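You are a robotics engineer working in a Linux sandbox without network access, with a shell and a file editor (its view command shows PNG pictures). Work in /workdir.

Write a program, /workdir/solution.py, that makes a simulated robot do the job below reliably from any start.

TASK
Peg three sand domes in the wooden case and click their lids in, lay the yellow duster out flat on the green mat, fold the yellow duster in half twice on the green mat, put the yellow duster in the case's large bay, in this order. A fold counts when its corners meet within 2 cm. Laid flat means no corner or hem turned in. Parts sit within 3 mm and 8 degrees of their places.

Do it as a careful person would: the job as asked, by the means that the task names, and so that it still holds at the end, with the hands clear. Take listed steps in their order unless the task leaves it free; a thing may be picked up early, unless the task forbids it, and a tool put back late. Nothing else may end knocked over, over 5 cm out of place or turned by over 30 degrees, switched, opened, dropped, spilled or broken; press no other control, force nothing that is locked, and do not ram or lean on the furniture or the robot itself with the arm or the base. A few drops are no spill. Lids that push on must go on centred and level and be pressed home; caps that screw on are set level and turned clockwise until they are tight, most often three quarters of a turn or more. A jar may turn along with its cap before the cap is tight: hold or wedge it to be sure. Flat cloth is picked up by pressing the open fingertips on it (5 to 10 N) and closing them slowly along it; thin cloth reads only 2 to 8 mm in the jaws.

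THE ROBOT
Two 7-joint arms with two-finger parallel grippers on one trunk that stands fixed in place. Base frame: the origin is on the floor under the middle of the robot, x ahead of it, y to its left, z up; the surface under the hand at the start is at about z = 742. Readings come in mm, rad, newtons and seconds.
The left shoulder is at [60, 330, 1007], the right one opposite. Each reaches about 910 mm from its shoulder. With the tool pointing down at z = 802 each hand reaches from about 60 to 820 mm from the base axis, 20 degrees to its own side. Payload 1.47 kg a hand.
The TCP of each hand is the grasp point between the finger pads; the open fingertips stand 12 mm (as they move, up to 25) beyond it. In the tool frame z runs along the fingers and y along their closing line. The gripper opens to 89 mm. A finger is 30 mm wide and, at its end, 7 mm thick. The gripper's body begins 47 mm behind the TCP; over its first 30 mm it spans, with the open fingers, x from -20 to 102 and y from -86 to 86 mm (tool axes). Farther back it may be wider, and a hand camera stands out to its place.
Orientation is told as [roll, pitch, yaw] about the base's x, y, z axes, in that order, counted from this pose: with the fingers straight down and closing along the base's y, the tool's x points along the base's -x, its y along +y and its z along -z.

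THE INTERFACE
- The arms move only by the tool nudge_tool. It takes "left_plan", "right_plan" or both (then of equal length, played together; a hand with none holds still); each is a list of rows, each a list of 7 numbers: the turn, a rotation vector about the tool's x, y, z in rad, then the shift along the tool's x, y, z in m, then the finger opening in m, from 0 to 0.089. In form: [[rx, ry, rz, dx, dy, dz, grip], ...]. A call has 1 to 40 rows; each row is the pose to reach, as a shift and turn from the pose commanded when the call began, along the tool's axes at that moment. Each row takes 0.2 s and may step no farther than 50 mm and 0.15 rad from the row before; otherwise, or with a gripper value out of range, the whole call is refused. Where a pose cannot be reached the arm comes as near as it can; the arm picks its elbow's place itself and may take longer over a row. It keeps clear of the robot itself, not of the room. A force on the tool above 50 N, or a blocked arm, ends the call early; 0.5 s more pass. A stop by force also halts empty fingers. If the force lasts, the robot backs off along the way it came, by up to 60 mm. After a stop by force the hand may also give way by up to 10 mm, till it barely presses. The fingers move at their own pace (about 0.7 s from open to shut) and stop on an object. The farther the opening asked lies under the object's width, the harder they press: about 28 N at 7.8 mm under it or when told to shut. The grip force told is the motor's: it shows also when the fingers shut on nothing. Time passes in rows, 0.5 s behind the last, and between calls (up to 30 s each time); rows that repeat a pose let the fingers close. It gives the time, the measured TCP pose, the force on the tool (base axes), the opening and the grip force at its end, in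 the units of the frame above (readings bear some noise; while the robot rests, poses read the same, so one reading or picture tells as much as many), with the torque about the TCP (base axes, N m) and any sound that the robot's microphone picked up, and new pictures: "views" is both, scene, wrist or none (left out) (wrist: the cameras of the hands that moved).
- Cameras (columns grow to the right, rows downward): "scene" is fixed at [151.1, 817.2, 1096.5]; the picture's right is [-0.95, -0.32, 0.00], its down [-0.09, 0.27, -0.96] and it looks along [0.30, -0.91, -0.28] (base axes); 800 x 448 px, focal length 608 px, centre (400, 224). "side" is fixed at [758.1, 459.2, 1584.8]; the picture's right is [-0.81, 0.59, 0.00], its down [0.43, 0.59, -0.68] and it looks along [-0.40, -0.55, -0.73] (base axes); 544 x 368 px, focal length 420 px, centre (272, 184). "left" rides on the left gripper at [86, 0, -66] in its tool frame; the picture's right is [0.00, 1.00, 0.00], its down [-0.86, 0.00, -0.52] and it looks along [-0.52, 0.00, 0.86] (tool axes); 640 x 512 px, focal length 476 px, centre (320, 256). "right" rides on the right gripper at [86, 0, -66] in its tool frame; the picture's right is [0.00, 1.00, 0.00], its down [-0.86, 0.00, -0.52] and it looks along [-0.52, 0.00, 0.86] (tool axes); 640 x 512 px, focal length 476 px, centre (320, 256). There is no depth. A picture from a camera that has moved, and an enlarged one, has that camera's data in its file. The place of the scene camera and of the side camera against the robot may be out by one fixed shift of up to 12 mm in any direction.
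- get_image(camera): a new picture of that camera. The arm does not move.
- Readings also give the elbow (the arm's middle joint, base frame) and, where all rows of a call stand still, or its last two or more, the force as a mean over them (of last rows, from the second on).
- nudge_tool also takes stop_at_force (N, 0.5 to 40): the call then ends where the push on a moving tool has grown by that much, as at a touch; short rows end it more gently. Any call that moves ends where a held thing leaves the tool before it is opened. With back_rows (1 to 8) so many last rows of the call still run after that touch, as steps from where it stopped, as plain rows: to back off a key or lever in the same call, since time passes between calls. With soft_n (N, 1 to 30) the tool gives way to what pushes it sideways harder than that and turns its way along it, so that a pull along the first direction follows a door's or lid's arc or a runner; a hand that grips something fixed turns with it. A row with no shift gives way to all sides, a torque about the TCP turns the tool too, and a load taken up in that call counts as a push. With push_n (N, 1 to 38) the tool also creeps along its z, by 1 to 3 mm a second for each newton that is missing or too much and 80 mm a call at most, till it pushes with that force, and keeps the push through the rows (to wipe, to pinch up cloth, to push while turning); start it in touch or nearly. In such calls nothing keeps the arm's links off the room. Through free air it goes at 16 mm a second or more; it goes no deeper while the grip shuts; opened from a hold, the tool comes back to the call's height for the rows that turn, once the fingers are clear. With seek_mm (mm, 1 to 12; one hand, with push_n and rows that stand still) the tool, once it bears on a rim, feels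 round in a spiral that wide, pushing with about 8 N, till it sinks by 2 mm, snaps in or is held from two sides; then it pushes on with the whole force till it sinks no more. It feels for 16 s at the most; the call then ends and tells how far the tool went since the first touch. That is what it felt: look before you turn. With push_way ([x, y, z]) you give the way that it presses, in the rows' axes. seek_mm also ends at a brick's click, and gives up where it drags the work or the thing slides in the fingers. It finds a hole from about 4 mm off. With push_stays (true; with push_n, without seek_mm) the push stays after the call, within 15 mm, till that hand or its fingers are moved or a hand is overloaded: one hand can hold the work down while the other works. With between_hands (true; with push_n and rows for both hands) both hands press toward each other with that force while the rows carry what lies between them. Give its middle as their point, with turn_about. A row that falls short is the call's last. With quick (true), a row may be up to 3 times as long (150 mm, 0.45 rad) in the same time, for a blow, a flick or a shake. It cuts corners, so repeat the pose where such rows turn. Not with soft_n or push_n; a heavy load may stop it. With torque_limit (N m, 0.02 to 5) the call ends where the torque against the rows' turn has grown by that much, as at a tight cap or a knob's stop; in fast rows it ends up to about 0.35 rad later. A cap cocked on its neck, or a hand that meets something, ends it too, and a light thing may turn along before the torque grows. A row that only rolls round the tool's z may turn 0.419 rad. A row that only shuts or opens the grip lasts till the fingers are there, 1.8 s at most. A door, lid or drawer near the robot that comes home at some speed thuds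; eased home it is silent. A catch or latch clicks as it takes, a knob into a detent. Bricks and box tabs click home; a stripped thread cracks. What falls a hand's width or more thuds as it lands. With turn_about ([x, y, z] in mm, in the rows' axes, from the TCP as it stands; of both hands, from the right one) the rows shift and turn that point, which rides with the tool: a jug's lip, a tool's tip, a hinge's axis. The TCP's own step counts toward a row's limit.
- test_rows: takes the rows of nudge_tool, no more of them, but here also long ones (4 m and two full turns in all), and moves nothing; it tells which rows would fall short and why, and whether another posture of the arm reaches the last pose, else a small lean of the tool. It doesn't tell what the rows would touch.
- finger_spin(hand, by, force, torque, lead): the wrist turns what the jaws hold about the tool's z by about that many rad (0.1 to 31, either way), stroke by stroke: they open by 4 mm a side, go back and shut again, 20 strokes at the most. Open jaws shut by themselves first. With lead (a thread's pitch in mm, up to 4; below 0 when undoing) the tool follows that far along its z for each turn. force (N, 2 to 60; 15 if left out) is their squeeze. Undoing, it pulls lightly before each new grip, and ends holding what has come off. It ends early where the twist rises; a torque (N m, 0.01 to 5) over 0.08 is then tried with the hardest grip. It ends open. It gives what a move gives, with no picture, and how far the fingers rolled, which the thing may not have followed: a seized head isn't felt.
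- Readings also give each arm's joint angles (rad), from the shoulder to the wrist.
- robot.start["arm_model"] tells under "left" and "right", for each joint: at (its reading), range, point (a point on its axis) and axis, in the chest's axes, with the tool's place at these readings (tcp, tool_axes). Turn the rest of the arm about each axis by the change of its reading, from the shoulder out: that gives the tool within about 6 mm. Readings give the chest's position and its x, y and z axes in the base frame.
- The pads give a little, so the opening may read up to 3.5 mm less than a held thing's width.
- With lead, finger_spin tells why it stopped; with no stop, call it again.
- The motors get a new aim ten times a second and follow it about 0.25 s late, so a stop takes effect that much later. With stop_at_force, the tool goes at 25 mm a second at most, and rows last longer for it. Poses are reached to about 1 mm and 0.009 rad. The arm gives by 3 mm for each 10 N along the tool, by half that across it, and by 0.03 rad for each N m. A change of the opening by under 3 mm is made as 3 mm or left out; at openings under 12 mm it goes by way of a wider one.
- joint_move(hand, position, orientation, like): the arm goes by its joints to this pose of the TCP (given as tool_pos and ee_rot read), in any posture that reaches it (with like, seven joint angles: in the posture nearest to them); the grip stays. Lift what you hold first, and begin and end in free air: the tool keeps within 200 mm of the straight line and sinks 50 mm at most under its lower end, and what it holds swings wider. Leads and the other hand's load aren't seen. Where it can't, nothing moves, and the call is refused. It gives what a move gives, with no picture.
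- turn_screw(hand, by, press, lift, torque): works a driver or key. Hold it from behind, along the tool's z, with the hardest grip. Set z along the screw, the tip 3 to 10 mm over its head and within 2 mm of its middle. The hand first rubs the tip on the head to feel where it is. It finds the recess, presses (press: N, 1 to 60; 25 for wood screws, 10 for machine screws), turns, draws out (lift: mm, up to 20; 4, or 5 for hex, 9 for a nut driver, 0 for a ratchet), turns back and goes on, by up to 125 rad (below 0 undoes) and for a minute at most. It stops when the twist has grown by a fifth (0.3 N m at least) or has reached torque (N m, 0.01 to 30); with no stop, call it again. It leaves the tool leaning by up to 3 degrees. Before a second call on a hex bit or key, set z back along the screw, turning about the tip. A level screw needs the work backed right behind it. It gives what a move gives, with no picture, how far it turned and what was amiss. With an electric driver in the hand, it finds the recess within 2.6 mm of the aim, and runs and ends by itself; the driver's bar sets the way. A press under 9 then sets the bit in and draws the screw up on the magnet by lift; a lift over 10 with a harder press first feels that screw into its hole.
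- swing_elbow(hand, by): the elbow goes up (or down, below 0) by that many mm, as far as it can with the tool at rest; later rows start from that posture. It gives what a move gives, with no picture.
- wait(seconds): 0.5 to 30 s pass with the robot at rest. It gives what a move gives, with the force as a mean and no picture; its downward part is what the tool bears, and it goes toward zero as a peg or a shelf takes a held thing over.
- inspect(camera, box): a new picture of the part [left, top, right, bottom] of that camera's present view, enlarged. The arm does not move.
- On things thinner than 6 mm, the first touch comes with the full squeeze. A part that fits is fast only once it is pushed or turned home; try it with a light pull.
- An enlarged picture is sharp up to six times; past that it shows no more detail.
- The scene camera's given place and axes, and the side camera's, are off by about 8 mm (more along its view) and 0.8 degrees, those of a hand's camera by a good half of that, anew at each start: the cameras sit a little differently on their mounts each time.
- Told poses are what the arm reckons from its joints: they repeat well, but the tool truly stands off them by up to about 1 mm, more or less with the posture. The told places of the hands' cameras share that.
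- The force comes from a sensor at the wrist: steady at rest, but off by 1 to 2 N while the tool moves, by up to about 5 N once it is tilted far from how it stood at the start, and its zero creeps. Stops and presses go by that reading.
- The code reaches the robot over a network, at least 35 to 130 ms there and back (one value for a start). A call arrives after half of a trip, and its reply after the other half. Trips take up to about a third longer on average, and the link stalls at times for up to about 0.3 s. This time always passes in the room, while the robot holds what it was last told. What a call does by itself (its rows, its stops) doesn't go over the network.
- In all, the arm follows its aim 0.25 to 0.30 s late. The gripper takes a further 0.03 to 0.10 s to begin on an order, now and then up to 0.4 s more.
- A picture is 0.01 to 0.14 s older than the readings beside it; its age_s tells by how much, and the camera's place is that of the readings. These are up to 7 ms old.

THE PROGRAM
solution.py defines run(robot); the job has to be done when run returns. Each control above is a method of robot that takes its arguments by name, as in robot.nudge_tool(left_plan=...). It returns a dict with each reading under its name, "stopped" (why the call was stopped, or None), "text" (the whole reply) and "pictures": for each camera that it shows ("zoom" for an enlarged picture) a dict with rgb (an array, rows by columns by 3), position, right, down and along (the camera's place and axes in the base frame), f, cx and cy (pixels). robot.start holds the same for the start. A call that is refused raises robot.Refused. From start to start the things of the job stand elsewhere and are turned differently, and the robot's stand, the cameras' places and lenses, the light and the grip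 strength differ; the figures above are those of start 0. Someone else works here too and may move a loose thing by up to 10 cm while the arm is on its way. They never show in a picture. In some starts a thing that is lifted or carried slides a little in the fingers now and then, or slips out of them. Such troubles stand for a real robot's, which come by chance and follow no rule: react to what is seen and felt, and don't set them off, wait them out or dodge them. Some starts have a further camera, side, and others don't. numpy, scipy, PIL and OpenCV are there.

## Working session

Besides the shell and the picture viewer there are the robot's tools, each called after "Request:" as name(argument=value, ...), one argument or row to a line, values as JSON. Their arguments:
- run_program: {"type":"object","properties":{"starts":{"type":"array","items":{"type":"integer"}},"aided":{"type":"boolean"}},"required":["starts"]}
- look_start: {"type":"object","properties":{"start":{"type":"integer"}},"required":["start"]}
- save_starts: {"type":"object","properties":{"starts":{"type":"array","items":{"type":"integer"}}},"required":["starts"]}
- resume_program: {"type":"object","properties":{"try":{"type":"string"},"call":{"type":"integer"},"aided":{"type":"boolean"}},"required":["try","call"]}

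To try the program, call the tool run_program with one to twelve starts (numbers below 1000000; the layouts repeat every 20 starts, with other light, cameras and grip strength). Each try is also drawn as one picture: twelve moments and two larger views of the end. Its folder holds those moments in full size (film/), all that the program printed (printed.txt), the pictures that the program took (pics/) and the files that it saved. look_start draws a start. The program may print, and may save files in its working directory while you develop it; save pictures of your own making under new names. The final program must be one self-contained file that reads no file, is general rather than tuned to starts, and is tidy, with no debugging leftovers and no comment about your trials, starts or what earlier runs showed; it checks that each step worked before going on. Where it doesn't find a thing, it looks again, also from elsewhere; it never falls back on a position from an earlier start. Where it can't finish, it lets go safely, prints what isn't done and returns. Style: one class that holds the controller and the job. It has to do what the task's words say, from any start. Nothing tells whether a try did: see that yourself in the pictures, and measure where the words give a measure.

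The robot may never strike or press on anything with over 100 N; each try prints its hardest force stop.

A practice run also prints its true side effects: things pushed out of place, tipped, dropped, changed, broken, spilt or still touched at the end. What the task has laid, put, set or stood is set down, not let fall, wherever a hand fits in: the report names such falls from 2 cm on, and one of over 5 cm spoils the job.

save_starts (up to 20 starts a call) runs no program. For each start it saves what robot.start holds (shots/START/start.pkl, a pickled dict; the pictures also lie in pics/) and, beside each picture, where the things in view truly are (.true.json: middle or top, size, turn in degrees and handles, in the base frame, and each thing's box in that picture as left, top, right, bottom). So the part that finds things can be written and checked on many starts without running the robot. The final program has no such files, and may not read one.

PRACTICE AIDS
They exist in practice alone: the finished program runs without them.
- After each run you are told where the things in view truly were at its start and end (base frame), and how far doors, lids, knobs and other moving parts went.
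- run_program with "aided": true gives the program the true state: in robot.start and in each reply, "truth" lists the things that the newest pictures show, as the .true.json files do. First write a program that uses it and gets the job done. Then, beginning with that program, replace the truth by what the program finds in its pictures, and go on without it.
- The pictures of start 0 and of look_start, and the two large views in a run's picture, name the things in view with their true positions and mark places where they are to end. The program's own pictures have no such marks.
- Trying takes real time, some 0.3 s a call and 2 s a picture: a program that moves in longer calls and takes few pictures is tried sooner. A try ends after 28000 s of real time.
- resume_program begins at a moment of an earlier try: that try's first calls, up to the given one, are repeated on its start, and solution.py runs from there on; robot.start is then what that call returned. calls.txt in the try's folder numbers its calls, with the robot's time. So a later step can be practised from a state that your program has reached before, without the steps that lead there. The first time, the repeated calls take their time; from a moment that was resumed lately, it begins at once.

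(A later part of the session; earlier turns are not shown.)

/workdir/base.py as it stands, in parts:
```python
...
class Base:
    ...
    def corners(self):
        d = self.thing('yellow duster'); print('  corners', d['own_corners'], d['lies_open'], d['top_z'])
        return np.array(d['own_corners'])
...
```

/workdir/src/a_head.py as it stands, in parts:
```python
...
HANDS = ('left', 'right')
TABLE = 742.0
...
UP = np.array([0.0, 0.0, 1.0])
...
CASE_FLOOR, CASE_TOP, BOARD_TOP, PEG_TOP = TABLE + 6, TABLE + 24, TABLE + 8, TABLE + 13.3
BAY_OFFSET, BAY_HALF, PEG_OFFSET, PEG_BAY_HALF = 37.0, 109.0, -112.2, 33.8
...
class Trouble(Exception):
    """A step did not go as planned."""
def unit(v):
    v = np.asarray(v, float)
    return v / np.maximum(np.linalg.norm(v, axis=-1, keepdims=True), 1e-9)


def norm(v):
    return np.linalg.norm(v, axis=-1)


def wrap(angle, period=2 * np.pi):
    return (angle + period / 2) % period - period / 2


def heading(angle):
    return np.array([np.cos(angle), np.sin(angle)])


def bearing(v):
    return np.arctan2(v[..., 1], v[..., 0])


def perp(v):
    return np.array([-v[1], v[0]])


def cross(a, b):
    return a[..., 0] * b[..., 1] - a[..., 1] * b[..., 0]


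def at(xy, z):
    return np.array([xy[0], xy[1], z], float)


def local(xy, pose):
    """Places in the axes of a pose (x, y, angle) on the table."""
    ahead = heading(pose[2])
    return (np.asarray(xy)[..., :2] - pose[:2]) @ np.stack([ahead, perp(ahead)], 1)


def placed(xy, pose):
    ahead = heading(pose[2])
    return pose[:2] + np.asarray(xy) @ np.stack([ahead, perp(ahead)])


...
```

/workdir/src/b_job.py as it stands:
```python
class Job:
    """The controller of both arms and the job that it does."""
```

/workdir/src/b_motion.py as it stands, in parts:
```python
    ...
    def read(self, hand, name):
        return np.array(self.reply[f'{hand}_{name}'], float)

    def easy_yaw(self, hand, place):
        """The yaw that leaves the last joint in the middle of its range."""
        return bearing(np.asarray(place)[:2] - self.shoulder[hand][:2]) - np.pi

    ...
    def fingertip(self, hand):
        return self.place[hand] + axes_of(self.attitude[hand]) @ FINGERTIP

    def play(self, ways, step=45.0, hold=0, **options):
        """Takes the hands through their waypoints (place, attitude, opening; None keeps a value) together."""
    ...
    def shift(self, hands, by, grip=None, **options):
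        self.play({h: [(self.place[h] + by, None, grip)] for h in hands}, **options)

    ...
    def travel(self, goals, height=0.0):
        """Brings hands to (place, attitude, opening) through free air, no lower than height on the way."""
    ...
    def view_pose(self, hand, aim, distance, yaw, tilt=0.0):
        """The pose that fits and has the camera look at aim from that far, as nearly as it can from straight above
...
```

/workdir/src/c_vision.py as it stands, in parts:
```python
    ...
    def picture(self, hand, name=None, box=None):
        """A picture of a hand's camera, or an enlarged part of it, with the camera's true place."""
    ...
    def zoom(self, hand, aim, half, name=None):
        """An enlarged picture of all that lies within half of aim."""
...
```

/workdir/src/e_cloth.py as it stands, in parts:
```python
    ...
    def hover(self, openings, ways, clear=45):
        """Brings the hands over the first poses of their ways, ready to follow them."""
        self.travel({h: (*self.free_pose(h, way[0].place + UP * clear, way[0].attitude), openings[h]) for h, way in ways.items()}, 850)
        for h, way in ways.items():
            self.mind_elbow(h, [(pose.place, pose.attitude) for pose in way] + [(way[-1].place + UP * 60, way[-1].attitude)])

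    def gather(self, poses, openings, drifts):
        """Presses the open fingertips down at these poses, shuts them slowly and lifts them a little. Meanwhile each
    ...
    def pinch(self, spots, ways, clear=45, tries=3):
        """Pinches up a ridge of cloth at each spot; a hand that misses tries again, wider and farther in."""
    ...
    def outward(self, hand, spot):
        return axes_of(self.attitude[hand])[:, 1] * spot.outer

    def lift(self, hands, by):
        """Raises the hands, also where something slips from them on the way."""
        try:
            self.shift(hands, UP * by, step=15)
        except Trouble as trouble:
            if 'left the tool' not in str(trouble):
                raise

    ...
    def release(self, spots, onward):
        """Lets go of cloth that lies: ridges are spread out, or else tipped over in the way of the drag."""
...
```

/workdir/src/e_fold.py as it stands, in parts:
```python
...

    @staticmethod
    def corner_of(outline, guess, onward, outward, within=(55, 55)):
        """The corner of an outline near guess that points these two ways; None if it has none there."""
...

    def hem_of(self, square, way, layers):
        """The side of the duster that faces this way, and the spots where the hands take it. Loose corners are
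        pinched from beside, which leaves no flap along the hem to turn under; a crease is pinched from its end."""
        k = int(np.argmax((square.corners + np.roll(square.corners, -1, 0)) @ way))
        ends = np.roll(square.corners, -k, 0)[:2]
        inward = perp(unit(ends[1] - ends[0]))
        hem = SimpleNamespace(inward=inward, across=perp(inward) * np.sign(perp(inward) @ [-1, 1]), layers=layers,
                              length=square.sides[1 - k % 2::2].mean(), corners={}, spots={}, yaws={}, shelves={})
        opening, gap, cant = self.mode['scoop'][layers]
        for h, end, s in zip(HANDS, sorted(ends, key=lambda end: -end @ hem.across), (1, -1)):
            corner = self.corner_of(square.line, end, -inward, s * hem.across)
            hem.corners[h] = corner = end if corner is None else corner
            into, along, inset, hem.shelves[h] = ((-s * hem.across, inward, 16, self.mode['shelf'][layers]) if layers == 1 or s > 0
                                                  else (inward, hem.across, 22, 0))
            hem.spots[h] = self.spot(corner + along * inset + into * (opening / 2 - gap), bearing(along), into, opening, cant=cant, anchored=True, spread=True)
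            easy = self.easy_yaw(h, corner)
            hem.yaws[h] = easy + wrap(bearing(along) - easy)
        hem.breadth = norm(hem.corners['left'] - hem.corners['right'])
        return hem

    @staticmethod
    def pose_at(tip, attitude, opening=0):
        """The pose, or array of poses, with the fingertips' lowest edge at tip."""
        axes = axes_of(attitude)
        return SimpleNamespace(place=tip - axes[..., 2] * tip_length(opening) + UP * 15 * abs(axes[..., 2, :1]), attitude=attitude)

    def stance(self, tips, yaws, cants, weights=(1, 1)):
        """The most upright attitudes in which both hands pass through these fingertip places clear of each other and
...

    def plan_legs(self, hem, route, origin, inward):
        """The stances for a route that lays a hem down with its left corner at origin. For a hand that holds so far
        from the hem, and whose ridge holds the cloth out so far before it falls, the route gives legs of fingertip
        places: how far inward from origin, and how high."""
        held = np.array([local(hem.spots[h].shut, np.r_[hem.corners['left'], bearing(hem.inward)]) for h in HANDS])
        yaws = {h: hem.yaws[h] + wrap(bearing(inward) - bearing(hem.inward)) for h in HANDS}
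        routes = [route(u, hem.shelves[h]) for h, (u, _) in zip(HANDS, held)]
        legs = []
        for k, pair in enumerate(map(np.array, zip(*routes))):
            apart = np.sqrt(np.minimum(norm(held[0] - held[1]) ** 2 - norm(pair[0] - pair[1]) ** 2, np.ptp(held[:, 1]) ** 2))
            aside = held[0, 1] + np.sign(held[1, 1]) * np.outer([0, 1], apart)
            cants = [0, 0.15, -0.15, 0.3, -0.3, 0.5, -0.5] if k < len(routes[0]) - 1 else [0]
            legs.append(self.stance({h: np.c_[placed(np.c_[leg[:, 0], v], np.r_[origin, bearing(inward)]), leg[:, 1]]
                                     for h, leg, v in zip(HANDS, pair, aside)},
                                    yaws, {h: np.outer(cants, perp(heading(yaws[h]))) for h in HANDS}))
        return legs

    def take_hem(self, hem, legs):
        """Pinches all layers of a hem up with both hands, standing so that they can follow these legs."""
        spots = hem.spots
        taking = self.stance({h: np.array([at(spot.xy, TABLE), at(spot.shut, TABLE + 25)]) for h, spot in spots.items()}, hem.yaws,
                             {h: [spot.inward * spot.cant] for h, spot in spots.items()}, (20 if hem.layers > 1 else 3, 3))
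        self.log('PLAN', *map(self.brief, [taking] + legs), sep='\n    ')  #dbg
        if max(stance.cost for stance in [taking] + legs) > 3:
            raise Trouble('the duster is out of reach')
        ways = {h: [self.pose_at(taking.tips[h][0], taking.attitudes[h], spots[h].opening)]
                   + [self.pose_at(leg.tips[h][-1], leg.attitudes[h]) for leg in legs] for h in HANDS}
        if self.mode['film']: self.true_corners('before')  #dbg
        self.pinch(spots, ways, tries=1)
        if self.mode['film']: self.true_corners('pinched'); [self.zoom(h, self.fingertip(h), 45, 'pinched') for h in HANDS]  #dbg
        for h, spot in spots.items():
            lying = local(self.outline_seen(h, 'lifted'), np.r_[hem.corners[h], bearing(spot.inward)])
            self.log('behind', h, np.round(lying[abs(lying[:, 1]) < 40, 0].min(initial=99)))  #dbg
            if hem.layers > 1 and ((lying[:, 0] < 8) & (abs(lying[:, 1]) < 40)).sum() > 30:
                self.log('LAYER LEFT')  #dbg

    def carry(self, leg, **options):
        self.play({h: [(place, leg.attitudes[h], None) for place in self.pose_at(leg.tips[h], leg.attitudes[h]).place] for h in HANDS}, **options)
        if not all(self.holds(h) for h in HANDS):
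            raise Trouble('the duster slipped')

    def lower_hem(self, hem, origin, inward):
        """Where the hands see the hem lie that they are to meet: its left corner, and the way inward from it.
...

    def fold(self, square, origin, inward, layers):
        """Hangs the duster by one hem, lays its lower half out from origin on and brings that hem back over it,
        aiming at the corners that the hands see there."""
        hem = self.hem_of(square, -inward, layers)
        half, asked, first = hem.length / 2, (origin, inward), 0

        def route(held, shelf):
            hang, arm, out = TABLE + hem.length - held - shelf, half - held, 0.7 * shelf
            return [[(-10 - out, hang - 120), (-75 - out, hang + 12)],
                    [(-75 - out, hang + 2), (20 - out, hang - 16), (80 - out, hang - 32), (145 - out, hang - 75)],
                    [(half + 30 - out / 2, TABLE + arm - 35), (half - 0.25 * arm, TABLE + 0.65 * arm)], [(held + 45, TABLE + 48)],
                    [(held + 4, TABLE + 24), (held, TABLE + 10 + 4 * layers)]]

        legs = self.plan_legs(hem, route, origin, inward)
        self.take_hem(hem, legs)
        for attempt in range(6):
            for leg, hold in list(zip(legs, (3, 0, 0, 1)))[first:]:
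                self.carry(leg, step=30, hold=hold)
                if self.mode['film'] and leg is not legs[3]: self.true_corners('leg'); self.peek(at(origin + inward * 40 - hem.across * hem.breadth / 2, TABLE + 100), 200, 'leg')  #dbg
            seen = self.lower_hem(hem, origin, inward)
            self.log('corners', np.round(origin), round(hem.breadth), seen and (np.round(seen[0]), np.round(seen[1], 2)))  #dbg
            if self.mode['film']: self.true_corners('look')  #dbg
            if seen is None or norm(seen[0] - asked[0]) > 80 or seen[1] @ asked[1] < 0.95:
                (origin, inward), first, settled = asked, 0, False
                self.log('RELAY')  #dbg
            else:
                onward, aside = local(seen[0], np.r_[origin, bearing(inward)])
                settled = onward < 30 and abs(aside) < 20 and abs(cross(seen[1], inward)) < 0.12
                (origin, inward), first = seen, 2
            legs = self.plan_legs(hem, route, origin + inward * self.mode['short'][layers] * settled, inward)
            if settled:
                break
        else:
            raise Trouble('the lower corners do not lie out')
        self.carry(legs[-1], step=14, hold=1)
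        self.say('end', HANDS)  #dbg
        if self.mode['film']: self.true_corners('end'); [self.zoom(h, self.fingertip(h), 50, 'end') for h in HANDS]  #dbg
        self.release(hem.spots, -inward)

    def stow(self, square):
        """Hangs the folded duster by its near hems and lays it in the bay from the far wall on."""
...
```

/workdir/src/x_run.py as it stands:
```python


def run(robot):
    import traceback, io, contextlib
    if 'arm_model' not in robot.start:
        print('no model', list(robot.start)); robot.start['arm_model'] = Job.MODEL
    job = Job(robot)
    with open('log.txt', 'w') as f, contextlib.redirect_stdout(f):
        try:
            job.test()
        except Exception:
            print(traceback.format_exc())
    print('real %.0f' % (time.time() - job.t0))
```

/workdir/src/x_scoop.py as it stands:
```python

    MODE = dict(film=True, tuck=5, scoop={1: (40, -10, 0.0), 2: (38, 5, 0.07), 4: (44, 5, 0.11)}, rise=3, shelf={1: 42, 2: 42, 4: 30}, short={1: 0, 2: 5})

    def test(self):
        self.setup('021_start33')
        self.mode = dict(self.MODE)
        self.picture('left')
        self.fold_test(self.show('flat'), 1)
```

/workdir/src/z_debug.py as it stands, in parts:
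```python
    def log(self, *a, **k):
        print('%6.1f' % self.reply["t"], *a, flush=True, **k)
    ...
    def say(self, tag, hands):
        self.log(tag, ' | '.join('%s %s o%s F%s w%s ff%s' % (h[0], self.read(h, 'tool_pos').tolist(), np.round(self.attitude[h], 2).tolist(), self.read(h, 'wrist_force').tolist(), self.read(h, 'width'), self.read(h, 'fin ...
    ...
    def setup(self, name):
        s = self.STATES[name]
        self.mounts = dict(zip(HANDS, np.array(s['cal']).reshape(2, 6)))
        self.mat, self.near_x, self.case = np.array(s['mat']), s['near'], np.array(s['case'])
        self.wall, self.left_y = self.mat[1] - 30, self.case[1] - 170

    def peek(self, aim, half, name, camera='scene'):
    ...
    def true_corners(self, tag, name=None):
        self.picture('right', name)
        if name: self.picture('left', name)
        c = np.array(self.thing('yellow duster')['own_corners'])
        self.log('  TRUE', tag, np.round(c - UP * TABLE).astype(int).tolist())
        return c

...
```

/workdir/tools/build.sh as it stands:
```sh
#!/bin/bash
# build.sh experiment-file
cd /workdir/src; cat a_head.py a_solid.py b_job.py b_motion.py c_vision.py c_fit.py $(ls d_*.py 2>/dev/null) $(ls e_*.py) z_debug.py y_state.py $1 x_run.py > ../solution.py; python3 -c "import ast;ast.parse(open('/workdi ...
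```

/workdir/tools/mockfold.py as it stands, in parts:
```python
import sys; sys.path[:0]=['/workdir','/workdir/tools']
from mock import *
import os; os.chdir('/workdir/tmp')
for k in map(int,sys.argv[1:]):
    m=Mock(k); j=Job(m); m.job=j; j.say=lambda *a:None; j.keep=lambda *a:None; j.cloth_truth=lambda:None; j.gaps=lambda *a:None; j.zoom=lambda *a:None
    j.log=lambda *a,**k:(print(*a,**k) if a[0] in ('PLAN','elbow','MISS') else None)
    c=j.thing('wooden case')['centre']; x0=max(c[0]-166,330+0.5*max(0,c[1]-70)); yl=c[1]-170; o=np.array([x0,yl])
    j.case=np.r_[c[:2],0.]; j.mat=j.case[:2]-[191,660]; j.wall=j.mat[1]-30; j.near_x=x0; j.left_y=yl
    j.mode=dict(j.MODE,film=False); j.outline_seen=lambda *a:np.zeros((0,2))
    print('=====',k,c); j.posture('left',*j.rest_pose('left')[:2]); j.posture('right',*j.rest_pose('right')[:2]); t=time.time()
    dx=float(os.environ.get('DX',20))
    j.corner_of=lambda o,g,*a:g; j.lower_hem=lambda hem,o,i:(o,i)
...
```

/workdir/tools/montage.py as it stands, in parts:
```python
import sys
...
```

View /workdir/tmp/m.png

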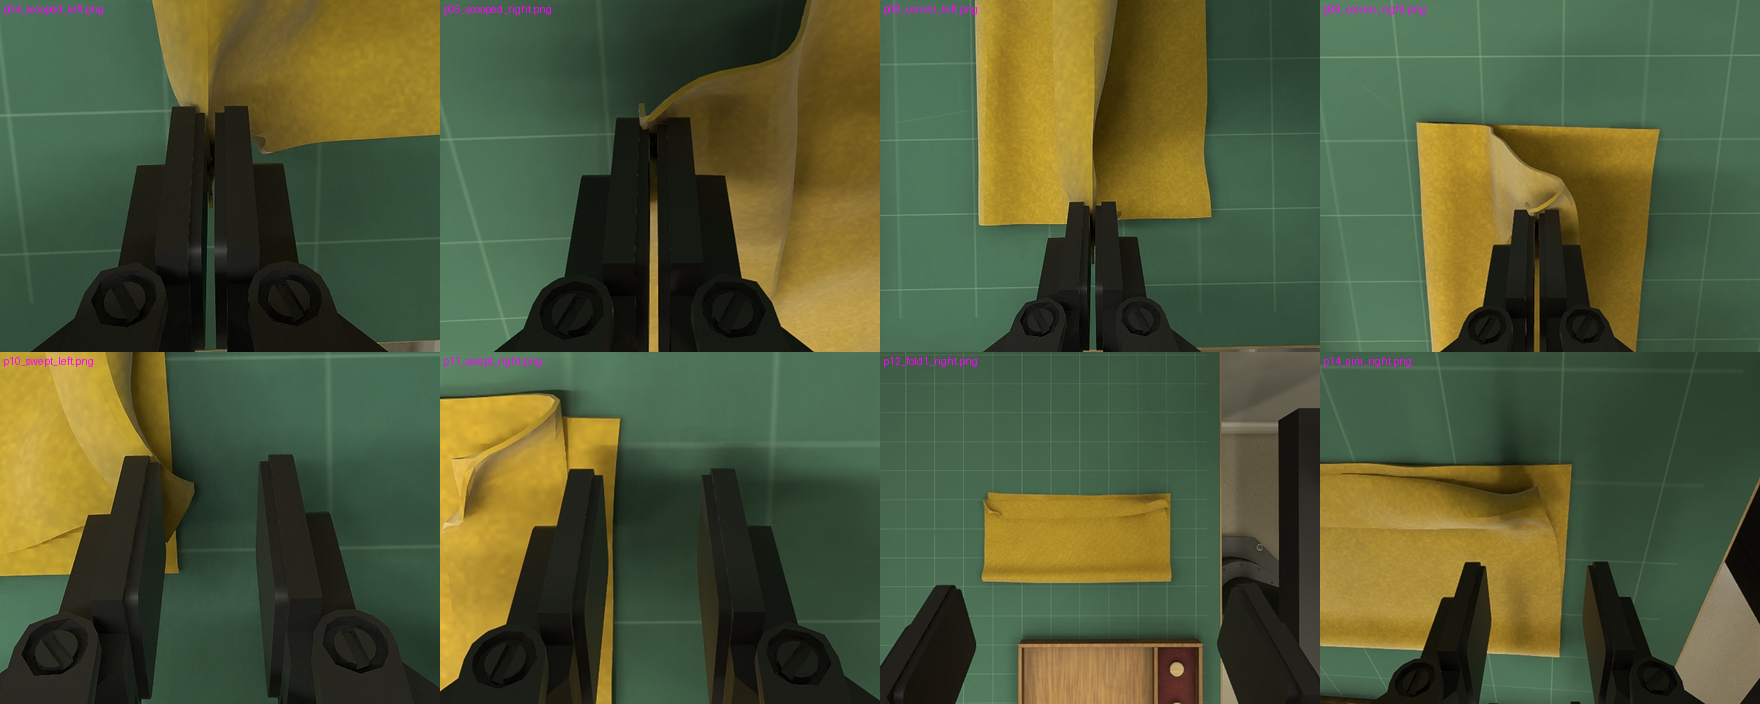

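```bash
cd /workdir && python3 - <<'E'
p='src/e_fold.py'; s=open(p).read()
old=s[s.index("    def hem_of"):s.index("    @staticmethod\n    def pose_at")]
new='''    def hem_of(self, square, way, layers):
        """The side of the duster that faces this way, and the spots where the hands take it. A loose hem is pinched
        from beside, which leaves no flap along it to turn under; the last crease is pinched along its length."""
        k = int(np.argmax((square.corners + np.roll(square.corners, -1, 0)) @ way))
        ends = np.roll(square.corners, -k, 0)[:2]
        inward = perp(unit(ends[1] - ends[0]))
        hem = SimpleNamespace(inward=inward, across=perp(inward) * np.sign(perp(inward) @ [-1, 1]), layers=layers,
                              length=square.sides[1 - k % 2::2].mean(), corners={}, spots={}, yaws={})
        opening, gap, cant = self.mode['scoop'][layers]
        for h, end, s in zip(HANDS, sorted(ends, key=lambda end: -end @ hem.across), (1, -1)):
            corner = self.corner_of(square.line, end, -inward, s * hem.across)
            hem.corners[h] = corner = end if corner is None else corner
            into, along, inset = (-s * hem.across, inward, 16) if layers < 4 else (inward, -s * hem.across, 24)
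            hem.spots[h] = self.spot(corner + along * inset + into * (opening / 2 - gap), bearing(along), into, opening, cant=cant, anchored=True, spread=True)
            easy = self.easy_yaw(h, corner)
            hem.yaws[h] = easy + wrap(bearing(along) - easy, np.pi if (h, layers) == ('right', 2) else 2 * np.pi)
        hem.breadth = norm(hem.corners['left'] - hem.corners['right'])
        return hem

'''
s=s.replace(old,new)
old=s[s.index("    def plan_legs"):s.index("    def take_hem")]
new='''    def plan_legs(self, hem, route, origin, inward):
        """The stances for a route that lays a hem down with its left corner at origin. For a hand that holds so far
        from the hem, the route gives legs of fingertip places: how far inward from origin, and how high."""
        frame = np.r_[origin, bearing(inward)]
        held = {h: local(spot.shut, np.r_[hem.corners['left'], bearing(hem.inward)]) for h, spot in hem.spots.items()}
        legs = {h: [np.array([at(placed([u, held[h][1]], frame), z) for u, z in leg]) for leg in route(held[h][0])] for h in HANDS}
        yaws = {h: hem.yaws[h] + wrap(bearing(inward) - bearing(hem.inward)) for h in HANDS}
        cants = {h: np.outer([0, 0.08, -0.08, 0.15, -0.15, 0.3, -0.3, 0.5, -0.5], perp(heading(yaws[h]))) for h in HANDS}
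        return [self.stance(dict(zip(HANDS, tips)), yaws, cants, (1, 1) if tips[0][-1, 2] > TABLE + 35 else (4, 4))
                for tips in zip(*legs.values())]

'''
s=s.replace(old,new)
old=s[s.index("    def fold(self"):]
new='''    def fold(self, square, origin, inward, layers):
        """Hangs the duster by one hem, lays its lower half out from origin on and brings that hem back over it,
        aiming at the corners that the hands see there."""
        hem = self.hem_of(square, -inward, layers)
        half, asked, first = hem.length / 2, (origin, inward), 0

        def route(held):
            hang, arm = TABLE + hem.length - held - self.mode['shelf'][layers], half - held
            return [[(-40, hang - 120), (-105, hang + 12)], [(-105, hang + 2), (-10, hang - 16), (50, hang - 32), (115, hang - 75)],
                    [(half + 10, TABLE + arm - 30), (half - 0.35 * arm, TABLE + 0.72 * arm)], [(held + 30, TABLE + 72)],
                    [(held + 4, TABLE + 44)], [(held, TABLE + 12 + 4 * layers)]]

        legs = self.plan_legs(hem, route, origin, inward)
        self.take_hem(hem, legs)
        for attempt in range(6):
            for leg, hold in list(zip(legs, (3, 0, 0, 1)))[first:]:
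                self.carry(leg, step=30, hold=hold)
                if self.mode['film'] and leg is not legs[3]: self.true_corners('leg'); self.peek(at(origin + inward * 40 - hem.across * hem.breadth / 2, TABLE + 100), 200, 'leg')  #dbg
            seen = self.lower_hem(hem, origin, inward)
            self.log('corners', np.round(origin), round(hem.breadth), seen and (np.round(seen[0]), np.round(seen[1], 2)))  #dbg
            if self.mode['film']: self.true_corners('look')  #dbg
            if seen is None or norm(seen[0] - asked[0]) > 80 or seen[1] @ asked[1] < 0.95:
                (origin, inward), first, settled = asked, 0, False
                self.log('RELAY')  #dbg
            else:
                onward, aside = local(seen[0], np.r_[origin, bearing(inward)])
                settled = onward < 25 and abs(aside) < 20 and abs(cross(seen[1], inward)) < 0.12
                (origin, inward), first = seen, 2
            legs = self.plan_legs(hem, route, origin, inward)
            if settled:
                break
        else:
            raise Trouble('the lower corners do not lie out')
        self.carry(legs[4], step=14, hold=1)
        origin, inward = self.lower_hem(hem, origin, inward) or (origin, inward)
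        self.log('corners', np.round(origin), np.round(inward, 2))  #dbg
        if self.mode['film']: self.true_corners('look')  #dbg
        self.carry(self.plan_legs(hem, lambda held: route(held)[-1:], origin + self.mode['off'][layers], inward)[0], step=14, hold=1)
        self.say('end', HANDS)  #dbg
        if self.mode['film']: self.true_corners('end'); [self.zoom(h, self.fingertip(h), 50, 'end') for h in HANDS]  #dbg
        if layers == 1:
            self.release(hem.spots, -inward)
        else:
            self.drop(hem.spots)

    def drop(self, spots):
        """Opens the outer fingers just over the place, so that what stood in the jaws springs out, and strokes it flat."""
        for h in ('left', 'right'):
            spot = spots[h]
            start, out = self.place[h], self.outward(h, spot)
            out = at(unit(out[:2]), 0)
            self.play({h: [(start + out * w / 2, None, w) for w in (16, 32, 48)]}, hold=1)
            if self.mode['film']: self.true_corners('open'); self.zoom(h, self.fingertip(h), 50, 'open')  #dbg
            if self.mode['stroke']:
                start = self.place[h]
                self.play({h: [(start - UP * 8, None, None)]}, step=8)
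                self.play({h: [(start - UP * 9 + out * 30, None, None)]}, step=8)
                self.say('stroked', [h])  #dbg
                if self.mode['film']: self.true_corners('stroked'); self.zoom(h, self.fingertip(h), 50, 'stroked')  #dbg
        self.lift(list(spots), 45)

    def stow(self, square):
        """Hangs the folded duster by its last crease and lays it in the bay from the near wall on."""
        inward = -heading(self.case[2])
        hem = self.hem_of(square, -inward, 4)
        origin = placed([BAY_OFFSET + hem.length / 2, hem.breadth / 2], self.case)

        def route(held):
            hang = CASE_FLOOR + hem.length - held
            return [[(hem.length - 20, hang + 55)], [(hem.length + 12, hang + 20), (hem.length - 25, hang - 10)],
                    [(held + 45, hang - 55), (held + 6, CASE_FLOOR + 30), (held, CASE_FLOOR + 16)]]

        legs = self.plan_legs(hem, route, origin, inward)
        self.take_hem(hem, legs)
        self.play({h: [(self.place[h] + at(hem.inward * u, z), None, None) for u, z in ((15, 50), (80, hem.length - 5))] for h in HANDS}, step=25)
        if self.mode['film']: self.true_corners('up'); self.peek(self.fingertip('left') - UP * 80, 110, 'up')  #dbg
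        for leg, step in zip(legs, (25, 15, 15)):
            self.carry(leg, step=step, hold=2)
            if self.mode['film']: self.true_corners('leg'); self.peek(at(self.case[:2] + [40, 0], TABLE + 60), 130, 'leg')  #dbg
        self.say('end', HANDS)  #dbg
        self.play({h: [(self.place[h] + self.outward(h, spot) * w / 2, None, w) for w in (16, 32, 44)] for h, spot in hem.spots.items()}, hold=1)
        if self.mode['film']: self.true_corners('open'); [self.zoom(h, self.fingertip(h), 60, 'open') for h in HANDS]  #dbg
        self.lift(HANDS, 45)
'''
s=s.replace(old,new)
open(p,'w').write(s)
p='src/x_scoop.py'; s=open(p).read()
s=s.replace("scoop={1: (40, -10, 0.0), 2: (38, 5, 0.07), 4: (44, 5, 0.11)}, rise=3, shelf={1: 42, 2: 42, 4: 30}, short={1: 0, 2: 5})","scoop={1: (40, -10, 0.0), 2: (38, 5, 0.08), 4: (44, 5, 0.11)}, rise=3, shelf={1: 42, 2: 38}, off={1: (4, 0), 2: (5, 3)}, stroke=True)")
open(p,'w').write(s)
E
tools/build.sh x_scoop.py && python3 tools/mockfold.py 13 6 15 2>&1 | cut -c1-150 | tail -70
```

```text
    cost 0.05 gap 14 [[-1.57, 0.15, -0.15], [-1.57, -0.08, 0.05]]
    cost 0.04 gap 15 [[-1.57, 0.15, -0.1], [-1.57, -0.08, 0.05]]
    cost 0.14 gap 13 [[-1.57, 0.15, -0.05], [-1.57, -0.08, 0.05]]
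   GAP -11 [ 396. -190.  860.] [ 653. -192.  860.] {'quick': True}
PLAN
    cost 0.15 gap 19 [[-6.28, -0.0, -0.08], [-3.14, 0.0, 0.08]]
    cost 0.01 gap 19 [[-6.28, 0.0, -0.08], [-3.14, -0.0, 0.08]]
    cost 0.01 gap 19 [[-6.28, 0.0, -0.08], [-3.14, -0.0, 0.08]]
    cost 0.02 gap 15 [[-6.28, 0.1, -0.08], [-3.14, -0.0, 0.08]]
    cost 0.01 gap 19 [[-6.28, 0.0, -0.08], [-3.14, -0.0, 0.08]]
    cost 0.01 gap 19 [[-6.28, 0.0, -0.08], [-3.14, -0.0, 0.08]]
    cost 0.05 gap 19 [[-6.28, 0.0, -0.08], [-3.14, -0.0, 0.08]]
PLAN
    cost 0.48 gap 22 [[-1.57, -0.11, -0.1], [-4.71, -0.11, -0.0]]
    cost 0.01 gap 22 [[-1.57, 0.0, -0.05], [-4.71, -0.0, 0.05]]
    cost 0.01 gap 22 [[-1.57, 0.0, -0.05], [-4.71, -0.0, 0.05]]
    cost 0.02 gap 22 [[-1.57, 0.0, -0.05], [-4.71, -0.0, 0.05]]
cpu 3.4478600025177 margin 232.16717171810205
===== 6 [440.0, 0.0, 754.0]
PLAN
    cost 0.20 gap 12 [[-1.57, -0.0, -0.15], [-1.57, 0.0, 0.2]]
    cost 0.06 gap 12 [[-1.57, 0.15, -0.15], [-1.57, -0.08, 0.1]]
    cost 0.19 gap 17 [[-1.57, 0.0, -0.4], [-1.57, -0.08, 0.15]]
    cost 0.26 gap 13 [[-1.57, 0.08, -0.5], [-1.57, 0.0, 0.0]]
    cost 0.08 gap 15 [[-1.57, 0.15, -0.2], [-1.57, -0.08, 0.1]]
    cost 0.05 gap 14 [[-1.57, 0.15, -0.15], [-1.57, -0.08, 0.05]]
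    cost 0.17 gap 12 [[-1.57, 0.15, -0.1], [-1.57, -0.08, 0.05]]
   GAP -15 [ 396. -239.  860.] [ 653. -242.  860.] {'quick': True}
PLAN
    cost 0.15 gap 13 [[-6.28, -0.0, -0.08], [-3.14, 0.05, 0.08]]
    cost 0.01 gap 18 [[-6.28, 0.0, -0.08], [-3.14, 0.0, 0.08]]
    cost 0.04 gap 17 [[-6.28, 0.1, -0.15], [-3.14, 0.05, -0.0]]
    cost 0.07 gap 19 [[-6.28, 0.2, -0.15], [-3.14, 0.0, 0.08]]
    cost 0.01 gap 17 [[-6.28, 0.0, -0.08], [-3.14, 0.0, 0.08]]
    cost 0.01 gap 15 [[-6.28, 0.0, -0.08], [-3.14, 0.0, 0.08]]
    cost 0.05 gap 14 [[-6.28, 0.0, -0.08], [-3.14, 0.0, 0.08]]
PLAN
    cost 1.62 gap 43 [[-1.57, -0.11, -0.25], [-4.71, -0.11, -0.0]]
    cost 0.01 gap 22 [[-1.57, 0.0, -0.05], [-4.71, -0.0, 0.05]]
    cost 0.01 gap 22 [[-1.57, 0.0, -0.05], [-4.71, -0.0, 0.05]]
    cost 0.02 gap 22 [[-1.57, 0.0, -0.05], [-4.71, -0.0, 0.05]]
cpu 3.358133554458618 margin 283.1009906564806
===== 15 [540.0, 200.0, 754.0]
PLAN
    cost 0.12 gap 14 [[-1.57, 0.0, -0.0], [-1.57, 0.0, 0.2]]
    cost 0.19 gap 14 [[-1.57, 0.08, -0.05], [-1.57, 0.3, 0.3]]
    cost 0.23 gap 21 [[-1.57, 0.15, -0.15], [-1.57, 0.3, 0.3]]
    cost 0.08 gap 15 [[-1.57, 0.08, -0.2], [-1.57, -0.08, 0.15]]
    cost 0.03 gap 15 [[-1.57, 0.08, -0.15], [-1.57, -0.0, 0.05]]
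    cost 0.03 gap 14 [[-1.57, 0.0, -0.15], [-1.57, -0.0, 0.05]]
    cost 0.10 gap 12 [[-1.57, 0.08, -0.1], [-1.57, -0.0, 0.05]]
elbow right 4 [-37.  37.]
   MISFIT right 13 [716. -42. 819.] [-1.57  0.    0.05] span [638.] bend [1.25] roll [-1.19] wall [0.] {}
PLAN
    cost 0.15 gap 18 [[-6.28, 0.0, -0.08], [-3.14, -0.0, 0.08]]
    cost 0.09 gap 13 [[-6.28, 0.0, -0.15], [-3.14, -0.25, -0.08]]
    cost 0.10 gap 12 [[-6.28, 0.1, -0.15], [-3.14, -0.25, -0.08]]
    cost 0.01 gap 18 [[-6.28, 0.0, -0.08], [-3.14, -0.0, 0.08]]
    cost 0.01 gap 18 [[-6.28, 0.0, -0.08], [-3.14, -0.0, 0.08]]
    cost 0.01 gap 18 [[-6.28, 0.0, -0.08], [-3.14, -0.0, 0.08]]
    cost 0.05 gap 18 [[-6.28, 0.0, -0.08], [-3.14, -0.0, 0.08]]
elbow right -6 [13. 35.]
PLAN
    cost 0.31 gap 22 [[-1.57, -0.11, -0.0], [-4.71, -0.11, 0.1]]
    cost 0.01 gap 22 [[-1.57, 0.0, -0.05], [-4.71, -0.0, 0.05]]
    cost 0.01 gap 22 [[-1.57, 0.0, -0.05], [-4.71, -0.0, 0.05]]
    cost 0.07 gap 24 [[-1.57, 0.0, 0.0], [-4.71, 0.08, 0.1]]
   MISFIT right 13 [638. 138. 792.] [-4.71  0.08  0.1 ] span [638.] bend [1.08] roll [2.23] wall [0.] {}
   MISFIT right 16 [638. 138. 837.] [-4.71  0.08  0.1 ] span [641.] bend [1.18] roll [2.23] wall [0.] {}
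cpu 3.5678720474243164 margin 158.39702386019104
```

Request:
resume_program(
  try="031_start33",
  call=117,
  aided=true,
)

```text
start 33: the program ran to its end; ended at 196 s after 10 calls; force stops 0; side effects: duster is still touched; picture: runs/033_start33/film.png
truly, at the start (base frame, mm): collared sand dome middle [369.0, 291.0, 768.0], turned 6.0 degrees; collared sand dome middle [368.0, 217.0, 768.0], turned -101.0 degrees; collared sand dome middle [553.0, 291.0, 768.0], turned 117.0 degrees; cast lid middle [561.0, 212.0, 749.0], turned 26.0 degrees; cast lid middle [471.0, 174.0, 748.0], turned -125.0 degrees; cast lid middle [434.0, 319.0, 748.0], turned 56.0 degrees; yellow duster middle [544.0, -340.0, 763.0], its own corners [[526.0, -365.0, 743.0], [427.0, -418.0, 757.0], [511.0, -357.0, 796.0], [676.0, -335.0, 744.0]], 28% lying open; green mat top [691.0, 10.0, 742.0], turned -90.0 degrees; case's large bay top [527.0, 50.0, 748.0], turned -90.0 degrees; dome board middle [455.0, 250.0, 746.0], turned -90.0 degrees; wooden case middle [490.0, 50.0, 754.0], turned -90.0 degrees
truly, at the end (base frame, mm): collared sand dome middle [369.0, 291.0, 768.0], turned 6.0 degrees; collared sand dome middle [368.0, 217.0, 768.0], turned -101.0 degrees; collared sand dome middle [553.0, 291.0, 768.0], turned 117.0 degrees; cast lid middle [561.0, 212.0, 749.0], turned 26.0 degrees; cast lid middle [471.0, 174.0, 748.0], turned -125.0 degrees; cast lid middle [434.0, 319.0, 748.0], turned 56.0 degrees; yellow duster middle [521.0, -285.0, 746.0], its own corners [[679.0, -211.0, 745.0], [372.0, -214.0, 743.0], [384.0, -233.0, 780.0], [676.0, -212.0, 746.0]], 48% lying open; green mat top [691.0, 10.0, 742.0], turned -90.0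 degrees; case's large bay top [527.0, 50.0, 748.0], turned -90.0 degrees; wooden case middle [490.0, 50.0, 754.0], turned -90.0 degrees
real 57
```

```bash
cd /workdir/runs/033_start33 && grep -v "PIC\|cost" log.txt | cut -c1-300; ls *.png | tr '\n' ' '
```

```text
 180.1   TRUE corners [[685, -209, 745], [369, -201, 743], [378, -202, 745], [682, -209, 746]] open 0.51 top 754.0 dist [316, 9, 304, 3, 307, 313]
 180.1 SHAPE flat area 52860 ('sides', [318.0, 166.0, 317.0, 167.0], 'wavy', 2, 'blunt', [2.0, 1.0, 2.0, 3.0], 'skew', 2)
 180.1
    PLAN
 180.1   TRUE before [[685, -209, 3], [369, -201, 1], [378, -202, 3], [682, -209, 4]]
 187.3 press l [385.1, -214.5, 767.9] o[-6.31, -0.0, -0.08] F[-2.4, 2.8, 9.0] w38.5 ff1.7 | r [381.2, -355.2, 767.8] o[-3.17, 0.0, 0.08] F[-4.7, -1.0, 9.0] w38.8 ff1.7
 195.0 shut l [384.9, -232.8, 769.0] o[-6.31, -0.0, -0.09] F[-0.1, 0.5, 3.3] w1.8 ff22.1 | r [381.5, -336.2, 769.7] o[-3.17, 0.0, 0.08] F[-0.7, 0.1, 0.3] w0.0 ff11.8
 196.0 lifted l [384.7, -231.9, 792.2] o[-6.31, -0.01, -0.08] F[-0.2, -0.2, 0.1] w1.8 ff21.4 | r [382.0, -336.4, 794.3] o[-3.17, 0.0, 0.08] F[-0.3, 0.5, -0.1] w0.0 ff11.3
 196.0 MISS ['right']
Traceback (most recent call last):
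  File "solution.py", line 1945, in run
    job.test()
    ~~~~~~~~^^
  File "solution.py", line 1935, in test
    self.fold_test(self.show('flat'), 1)
    ~~~~~~~~~~~~~~^^^^^^^^^^^^^^^^^^^^^^
  File "solution.py", line 1917, in fold_test
    self.fold(square, np.array([max(self.near_x + 60, self.mat[0] + 100), self.left_y - 30]), np.array([1.0, 0]), 2)
    ~~~~~~~~~^^^^^^^^^^^^^^^^^^^^^^^^^^^^^^^^^^^^^^^^^^^^^^^^^^^^^^^^^^^^^^^^^^^^^^^^^^^^^^^^^^^^^^^^^^^^^^^^^^^^^^^
  File "solution.py", line 1776, in fold
    self.take_hem(hem, legs)
    ~~~~~~~~~~~~~^^^^^^^^^^^
  File "solution.py", line 1729, in take_hem
    self.pinch(spots, ways, tries=1)
    ~~~~~~~~~~^^^^^^^^^^^^^^^^^^^^^^
  File "solution.py", line 1322, in pinch
    raise Trouble('a pinch missed')
<run_path>.Trouble: a pinch missed

film.png p01_flat_right.png 
```

```bash
cd /workdir && cat > src/x_grip.py <<'E'

    MODE = dict(film=True, tuck=5, rise=3)

    def stand(self, h, xy, ridge, opening, lean=0.0, cant=np.zeros(2)):
        easy = self.easy_yaw(h, xy)
        yaw = easy + wrap(bearing(ridge) - easy, np.pi)
        pose = self.pose_at(at(xy, TABLE), np.r_[yaw, lean * ridge + cant], opening)
        self.hover({h: opening}, {h: [pose]}, 40)
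        return pose

    def squeeze(self, h, corner, into, depth, lean):
        opening = 2 * depth + 12
        pose = self.stand(h, corner + into * (depth - 14.5), into, opening, lean)
        self.gather({h: pose}, {h: opening}, {h: np.zeros(3)})
        self.true_corners('held'); self.zoom(h, self.fingertip(h), 50, 'held')
        self.shift([h], -UP * 18, step=10)
        self.shift([h], 0, grip=opening, hold=3)
        self.lift([h], 45)
        c = self.true_corners('free'); self.zoom(h, at(corner, TABLE), 50, 'free')
        return c

    def test(self):
        self.setup('021_start33')
        self.mode = dict(self.MODE)
        self.picture('left'); self.picture('right')
        c = self.true_corners('start')
        for depth, lean in ((20, -0.1), (20, -0.1), (26, -0.1)):
            self.log('SQUEEZE', depth, lean)
            c = self.squeeze('right', np.array([max(c[0, 0], c[3, 0]), max(c[0, 1], c[3, 1])]), unit([-1, -1]), depth, lean)
        self.log('SQUEEZE crease')
        c = self.squeeze('right', np.array([366.0, -368]), unit([1, 1]), 22, -0.1)
        self.travel({'right': (*self.view_pose('right', at([520, -290], TABLE), 480, -1.5 * np.pi), 89)}, 860)
        h = 'left'
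        pose = self.stand(h, c[2, :2] + [30, -30], np.array([1.0, 0]), 0)
        self.play({h: [(pose.place + UP * 5, pose.attitude, None)]}, step=22)
        self.shift([h], 0, push_n=3, hold=3)
        self.shift([h], np.array([-3.0, -10, 0]), push_n=3, hold=1, step=5)
        self.lift([h], 30)
        c = self.true_corners('shifted')
        for overlap in (5, 5, 3):
            self.log('MARGIN', overlap)
            spot = self.spot(c[1, :2] + [18, -overlap - 19], 0.0, np.array([0, -1.0]), 38, cant=0.04, anchored=True, spread=True)
            pose = self.stand(h, spot.xy, np.array([1.0, 0]), 38, 0.0, spot.inward * spot.cant)
            try:
                self.pinch({h: spot}, {h: [pose]}, clear=40, tries=1)
            except Trouble as e:
                self.log(e)
            self.true_corners('held'); self.zoom(h, self.fingertip(h), 50, 'held')
            self.shift([h], -UP * 12, step=10)
            self.release({h: spot}, None)
            c = self.true_corners('free')
        self.picture('right', 'top')
E
tools/build.sh x_grip.py && echo ok
```

```text
ok
```

Request:
resume_program(
  try="031_start33",
  call=117,
  aided=true,
)

```text
start 33: the program ran to its end; ended at 312 s after 114 calls; force stops 0; side effects: none; picture: runs/034_start33/film.png
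truly, at the start (base frame, mm): collared sand dome middle [369.0, 291.0, 768.0], turned 6.0 degrees; collared sand dome middle [368.0, 217.0, 768.0], turned -101.0 degrees; collared sand dome middle [553.0, 291.0, 768.0], turned 117.0 degrees; cast lid middle [561.0, 212.0, 749.0], turned 26.0 degrees; cast lid middle [471.0, 174.0, 748.0], turned -125.0 degrees; cast lid middle [434.0, 319.0, 748.0], turned 56.0 degrees; yellow duster middle [544.0, -340.0, 763.0], its own corners [[526.0, -365.0, 743.0], [427.0, -418.0, 757.0], [511.0, -357.0, 796.0], [676.0, -335.0, 744.0]], 28% lying open; green mat top [691.0, 10.0, 742.0], turned -90.0 degrees; case's large bay top [527.0, 50.0, 748.0], turned -90.0 degrees; dome board middle [455.0, 250.0, 746.0], turned -90.0 degrees; wooden case middle [490.0, 50.0, 754.0], turned -90.0 degrees
truly, at the end (base frame, mm): collared sand dome middle [369.0, 291.0, 768.0], turned 6.0 degrees; collared sand dome middle [368.0, 217.0, 768.0], turned -101.0 degrees; collared sand dome middle [553.0, 291.0, 768.0], turned 117.0 degrees; cast lid middle [561.0, 212.0, 749.0], turned 26.0 degrees; cast lid middle [471.0, 174.0, 748.0], turned -125.0 degrees; cast lid middle [434.0, 319.0, 748.0], turned 56.0 degrees; yellow duster middle [509.0, -268.0, 745.0], its own corners [[673.0, -201.0, 749.0], [371.0, -202.0, 743.0], [359.0, -207.0, 744.0], [662.0, -196.0, 744.0]], 49% lying open; green mat top [691.0, 10.0, 742.0], turned -90.0 degrees; case's large bay top [527.0, 50.0, 748.0], turned -90.0 degrees; wooden case middle [490.0, 50.0, 754.0], turned -90.0 degrees; dome board middle [455.0, 250.0, 746.0], turned -90.0 degrees
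real 400
```

```bash
cd /workdir/runs/034_start33 && grep -v "PIC\|cost" log.txt | cut -c1-200; ls *.png | tr '\n' ' '; python3 ../../tools/montage.py /workdir/tmp/m.png 5 380 p*.png
```

```text
 178.3   TRUE start [[685, -209, 3], [369, -201, 1], [378, -202, 3], [682, -209, 4]]
 178.3 SQUEEZE 20 -0.1
 184.4 press r [681.9, -214.7, 765.7] o[-2.35, 0.07, 0.07] F[-1.4, -1.5, 7.0] w52.8 ff1.2
 188.7 shut r [679.0, -212.7, 768.4] o[-2.35, 0.07, 0.07] F[0.6, 1.4, 2.7] w2.1 ff23.8
 189.7 lifted r [680.1, -214.1, 791.8] o[-2.35, 0.07, 0.07] F[-0.5, 0.4, -0.2] w2.1 ff24.2
 189.7   TRUE held [[675, -220, 39], [371, -200, 1], [380, -201, 4], [671, -228, 45]]
 194.3   TRUE free [[680, -212, 13], [371, -200, 1], [380, -201, 3], [676, -210, 15]]
 194.3 SQUEEZE 20 -0.1
 199.3 press r [675.4, -215.3, 765.8] o[-2.35, 0.07, 0.07] F[-4.6, -1.4, 8.7] w52.8 ff2.1
 203.3 shut r [675.1, -213.6, 768.1] o[-2.35, 0.07, 0.07] F[-0.4, 2.0, 3.5] w2.4 ff21.7
 204.4 lifted r [674.9, -214.9, 791.3] o[-2.35, 0.07, 0.07] F[-0.3, 0.1, 0.0] w2.4 ff21.9
 204.4   TRUE held [[674, -216, 36], [371, -200, 1], [380, -201, 4], [668, -221, 27]]
 209.3   TRUE free [[680, -210, 10], [371, -200, 1], [380, -201, 4], [675, -209, 8]]
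 209.3 SQUEEZE 26 -0.1
 214.5 press r [671.3, -218.9, 763.4] o[-2.36, 0.07, 0.06] F[-4.1, -1.8, 8.2] w64.8 ff1.8
 220.0 shut r [671.7, -218.3, 768.2] o[-2.36, 0.07, 0.07] F[1.0, 1.0, 3.5] w3.5 ff23.8
 221.0 lifted r [670.8, -218.5, 791.9] o[-2.36, 0.06, 0.07] F[-0.6, 0.4, -0.5] w3.5 ff23.9
 221.0   TRUE held [[676, -213, 36], [376, -197, 1], [385, -199, 4], [667, -221, 25]]
 225.6   TRUE free [[687, -214, 11], [377, -197, 1], [386, -199, 4], [678, -211, 6]]
 225.6 SQUEEZE crease
 231.1 press r [374.1, -362.2, 765.1] o[-2.36, -0.07, -0.07] F[-1.7, -0.3, 7.0] w56.3 ff0.4
 240.1 shut r [373.4, -361.2, 770.1] o[-2.36, -0.07, -0.07] F[-0.3, 0.4, -0.3] w1.8 ff23.6
 241.1 lifted r [373.3, -361.0, 795.0] o[-2.36, -0.07, -0.07] F[-0.4, 0.3, -0.6] w1.8 ff24.1
 241.1   TRUE held [[685, -211, 8], [370, -205, 1], [373, -207, 4], [679, -208, 6]]
 245.7   TRUE free [[685, -211, 8], [371, -204, 1], [374, -206, 4], [679, -208, 6]]
 256.7   TRUE shifted [[684, -209, 6], [368, -212, 1], [369, -214, 4], [678, -206, 4]]
 256.7 MARGIN 5
 263.4 press l [386.1, -236.7, 769.2] o[-3.14, 0.0, -0.04] F[-1.0, 1.6, 8.5] w38.5 ff1.3
 266.5 shut l [385.8, -254.4, 769.7] o[-3.15, 0.0, -0.05] F[0.2, -0.2, 2.3] w2.1 ff21.3
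 267.5 lifted l [385.7, -253.6, 792.1] o[-3.15, -0.0, -0.04] F[-0.1, 0.0, -0.2] w2.1 ff21.7
 267.5   TRUE held [[676, -205, 6], [367, -230, 1], [371, -254, 25], [670, -202, 4]]
 273.1   TRUE open [[681, -208, 6], [370, -187, 1], [373, -218, 2], [675, -204, 5]]
 274.9   TRUE free [[681, -208, 6], [372, -186, 1], [369, -196, 2], [675, -204, 5]]
 274.9 MARGIN 5
 282.3 press l [391.2, -210.6, 769.0] o[-3.13, 0.01, -0.04] F[-0.9, 1.9, 8.9] w35.7 ff2.0
 285.5 shut l [390.5, -228.2, 769.2] o[-3.14, 0.0, -0.05] F[0.0, -0.4, 3.0] w2.4 ff24.4
 286.5 lifted l [390.8, -227.2, 792.1] o[-3.14, 0.0, -0.04] F[-0.3, -0.1, -0.3] w2.4 ff24.2
 286.5   TRUE held [[681, -207, 5], [372, -195, 1], [370, -228, 25], [675, -204, 4]]
 292.1   TRUE open [[682, -209, 6], [370, -164, 1], [362, -205, 1], [677, -205, 5]]
 293.9   TRUE free [[682, -209, 6], [372, -164, 1], [363, -201, 2], [677, -205, 5]]
 293.9 MARGIN 3
 300.6 press l [390.7, -187.3, 768.2] o[-3.14, -0.0, -0.04] F[-1.4, 1.7, 8.6] w38.5 ff1.7
 303.6 shut l [390.1, -204.5, 768.8] o[-3.14, -0.01, -0.04] F[-0.8, 0.8, 3.3] w3.1 ff24.0
 304.8 lifted l [389.6, -203.8, 791.7] o[-3.14, -0.0, -0.04] F[-0.2, -0.2, -0.1] w3.1 ff23.5
 304.8   TRUE held [[672, -201, 7], [372, -204, 24], [364, -212, 19], [662, -195, 2]]
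 310.4   TRUE open [[673, -201, 7], [371, -207, 1], [363, -219, 2], [662, -196, 2]]
 312.1   TRUE free [[673, -201, 7], [371, -202, 1], [359, -207, 2], [662, -196, 2]]
film.png p01_held_right.png p02_free_right.png p03_held_right.png p04_free_right.png p05_held_right.png p06_free_right.png p07_held_right.png p08_free_right.png p09_held_left.png p10_open_left.png p11_held_left.png p12_open_left.png p13_held_left.png p14_open_left.png p15_top_right.png 
```

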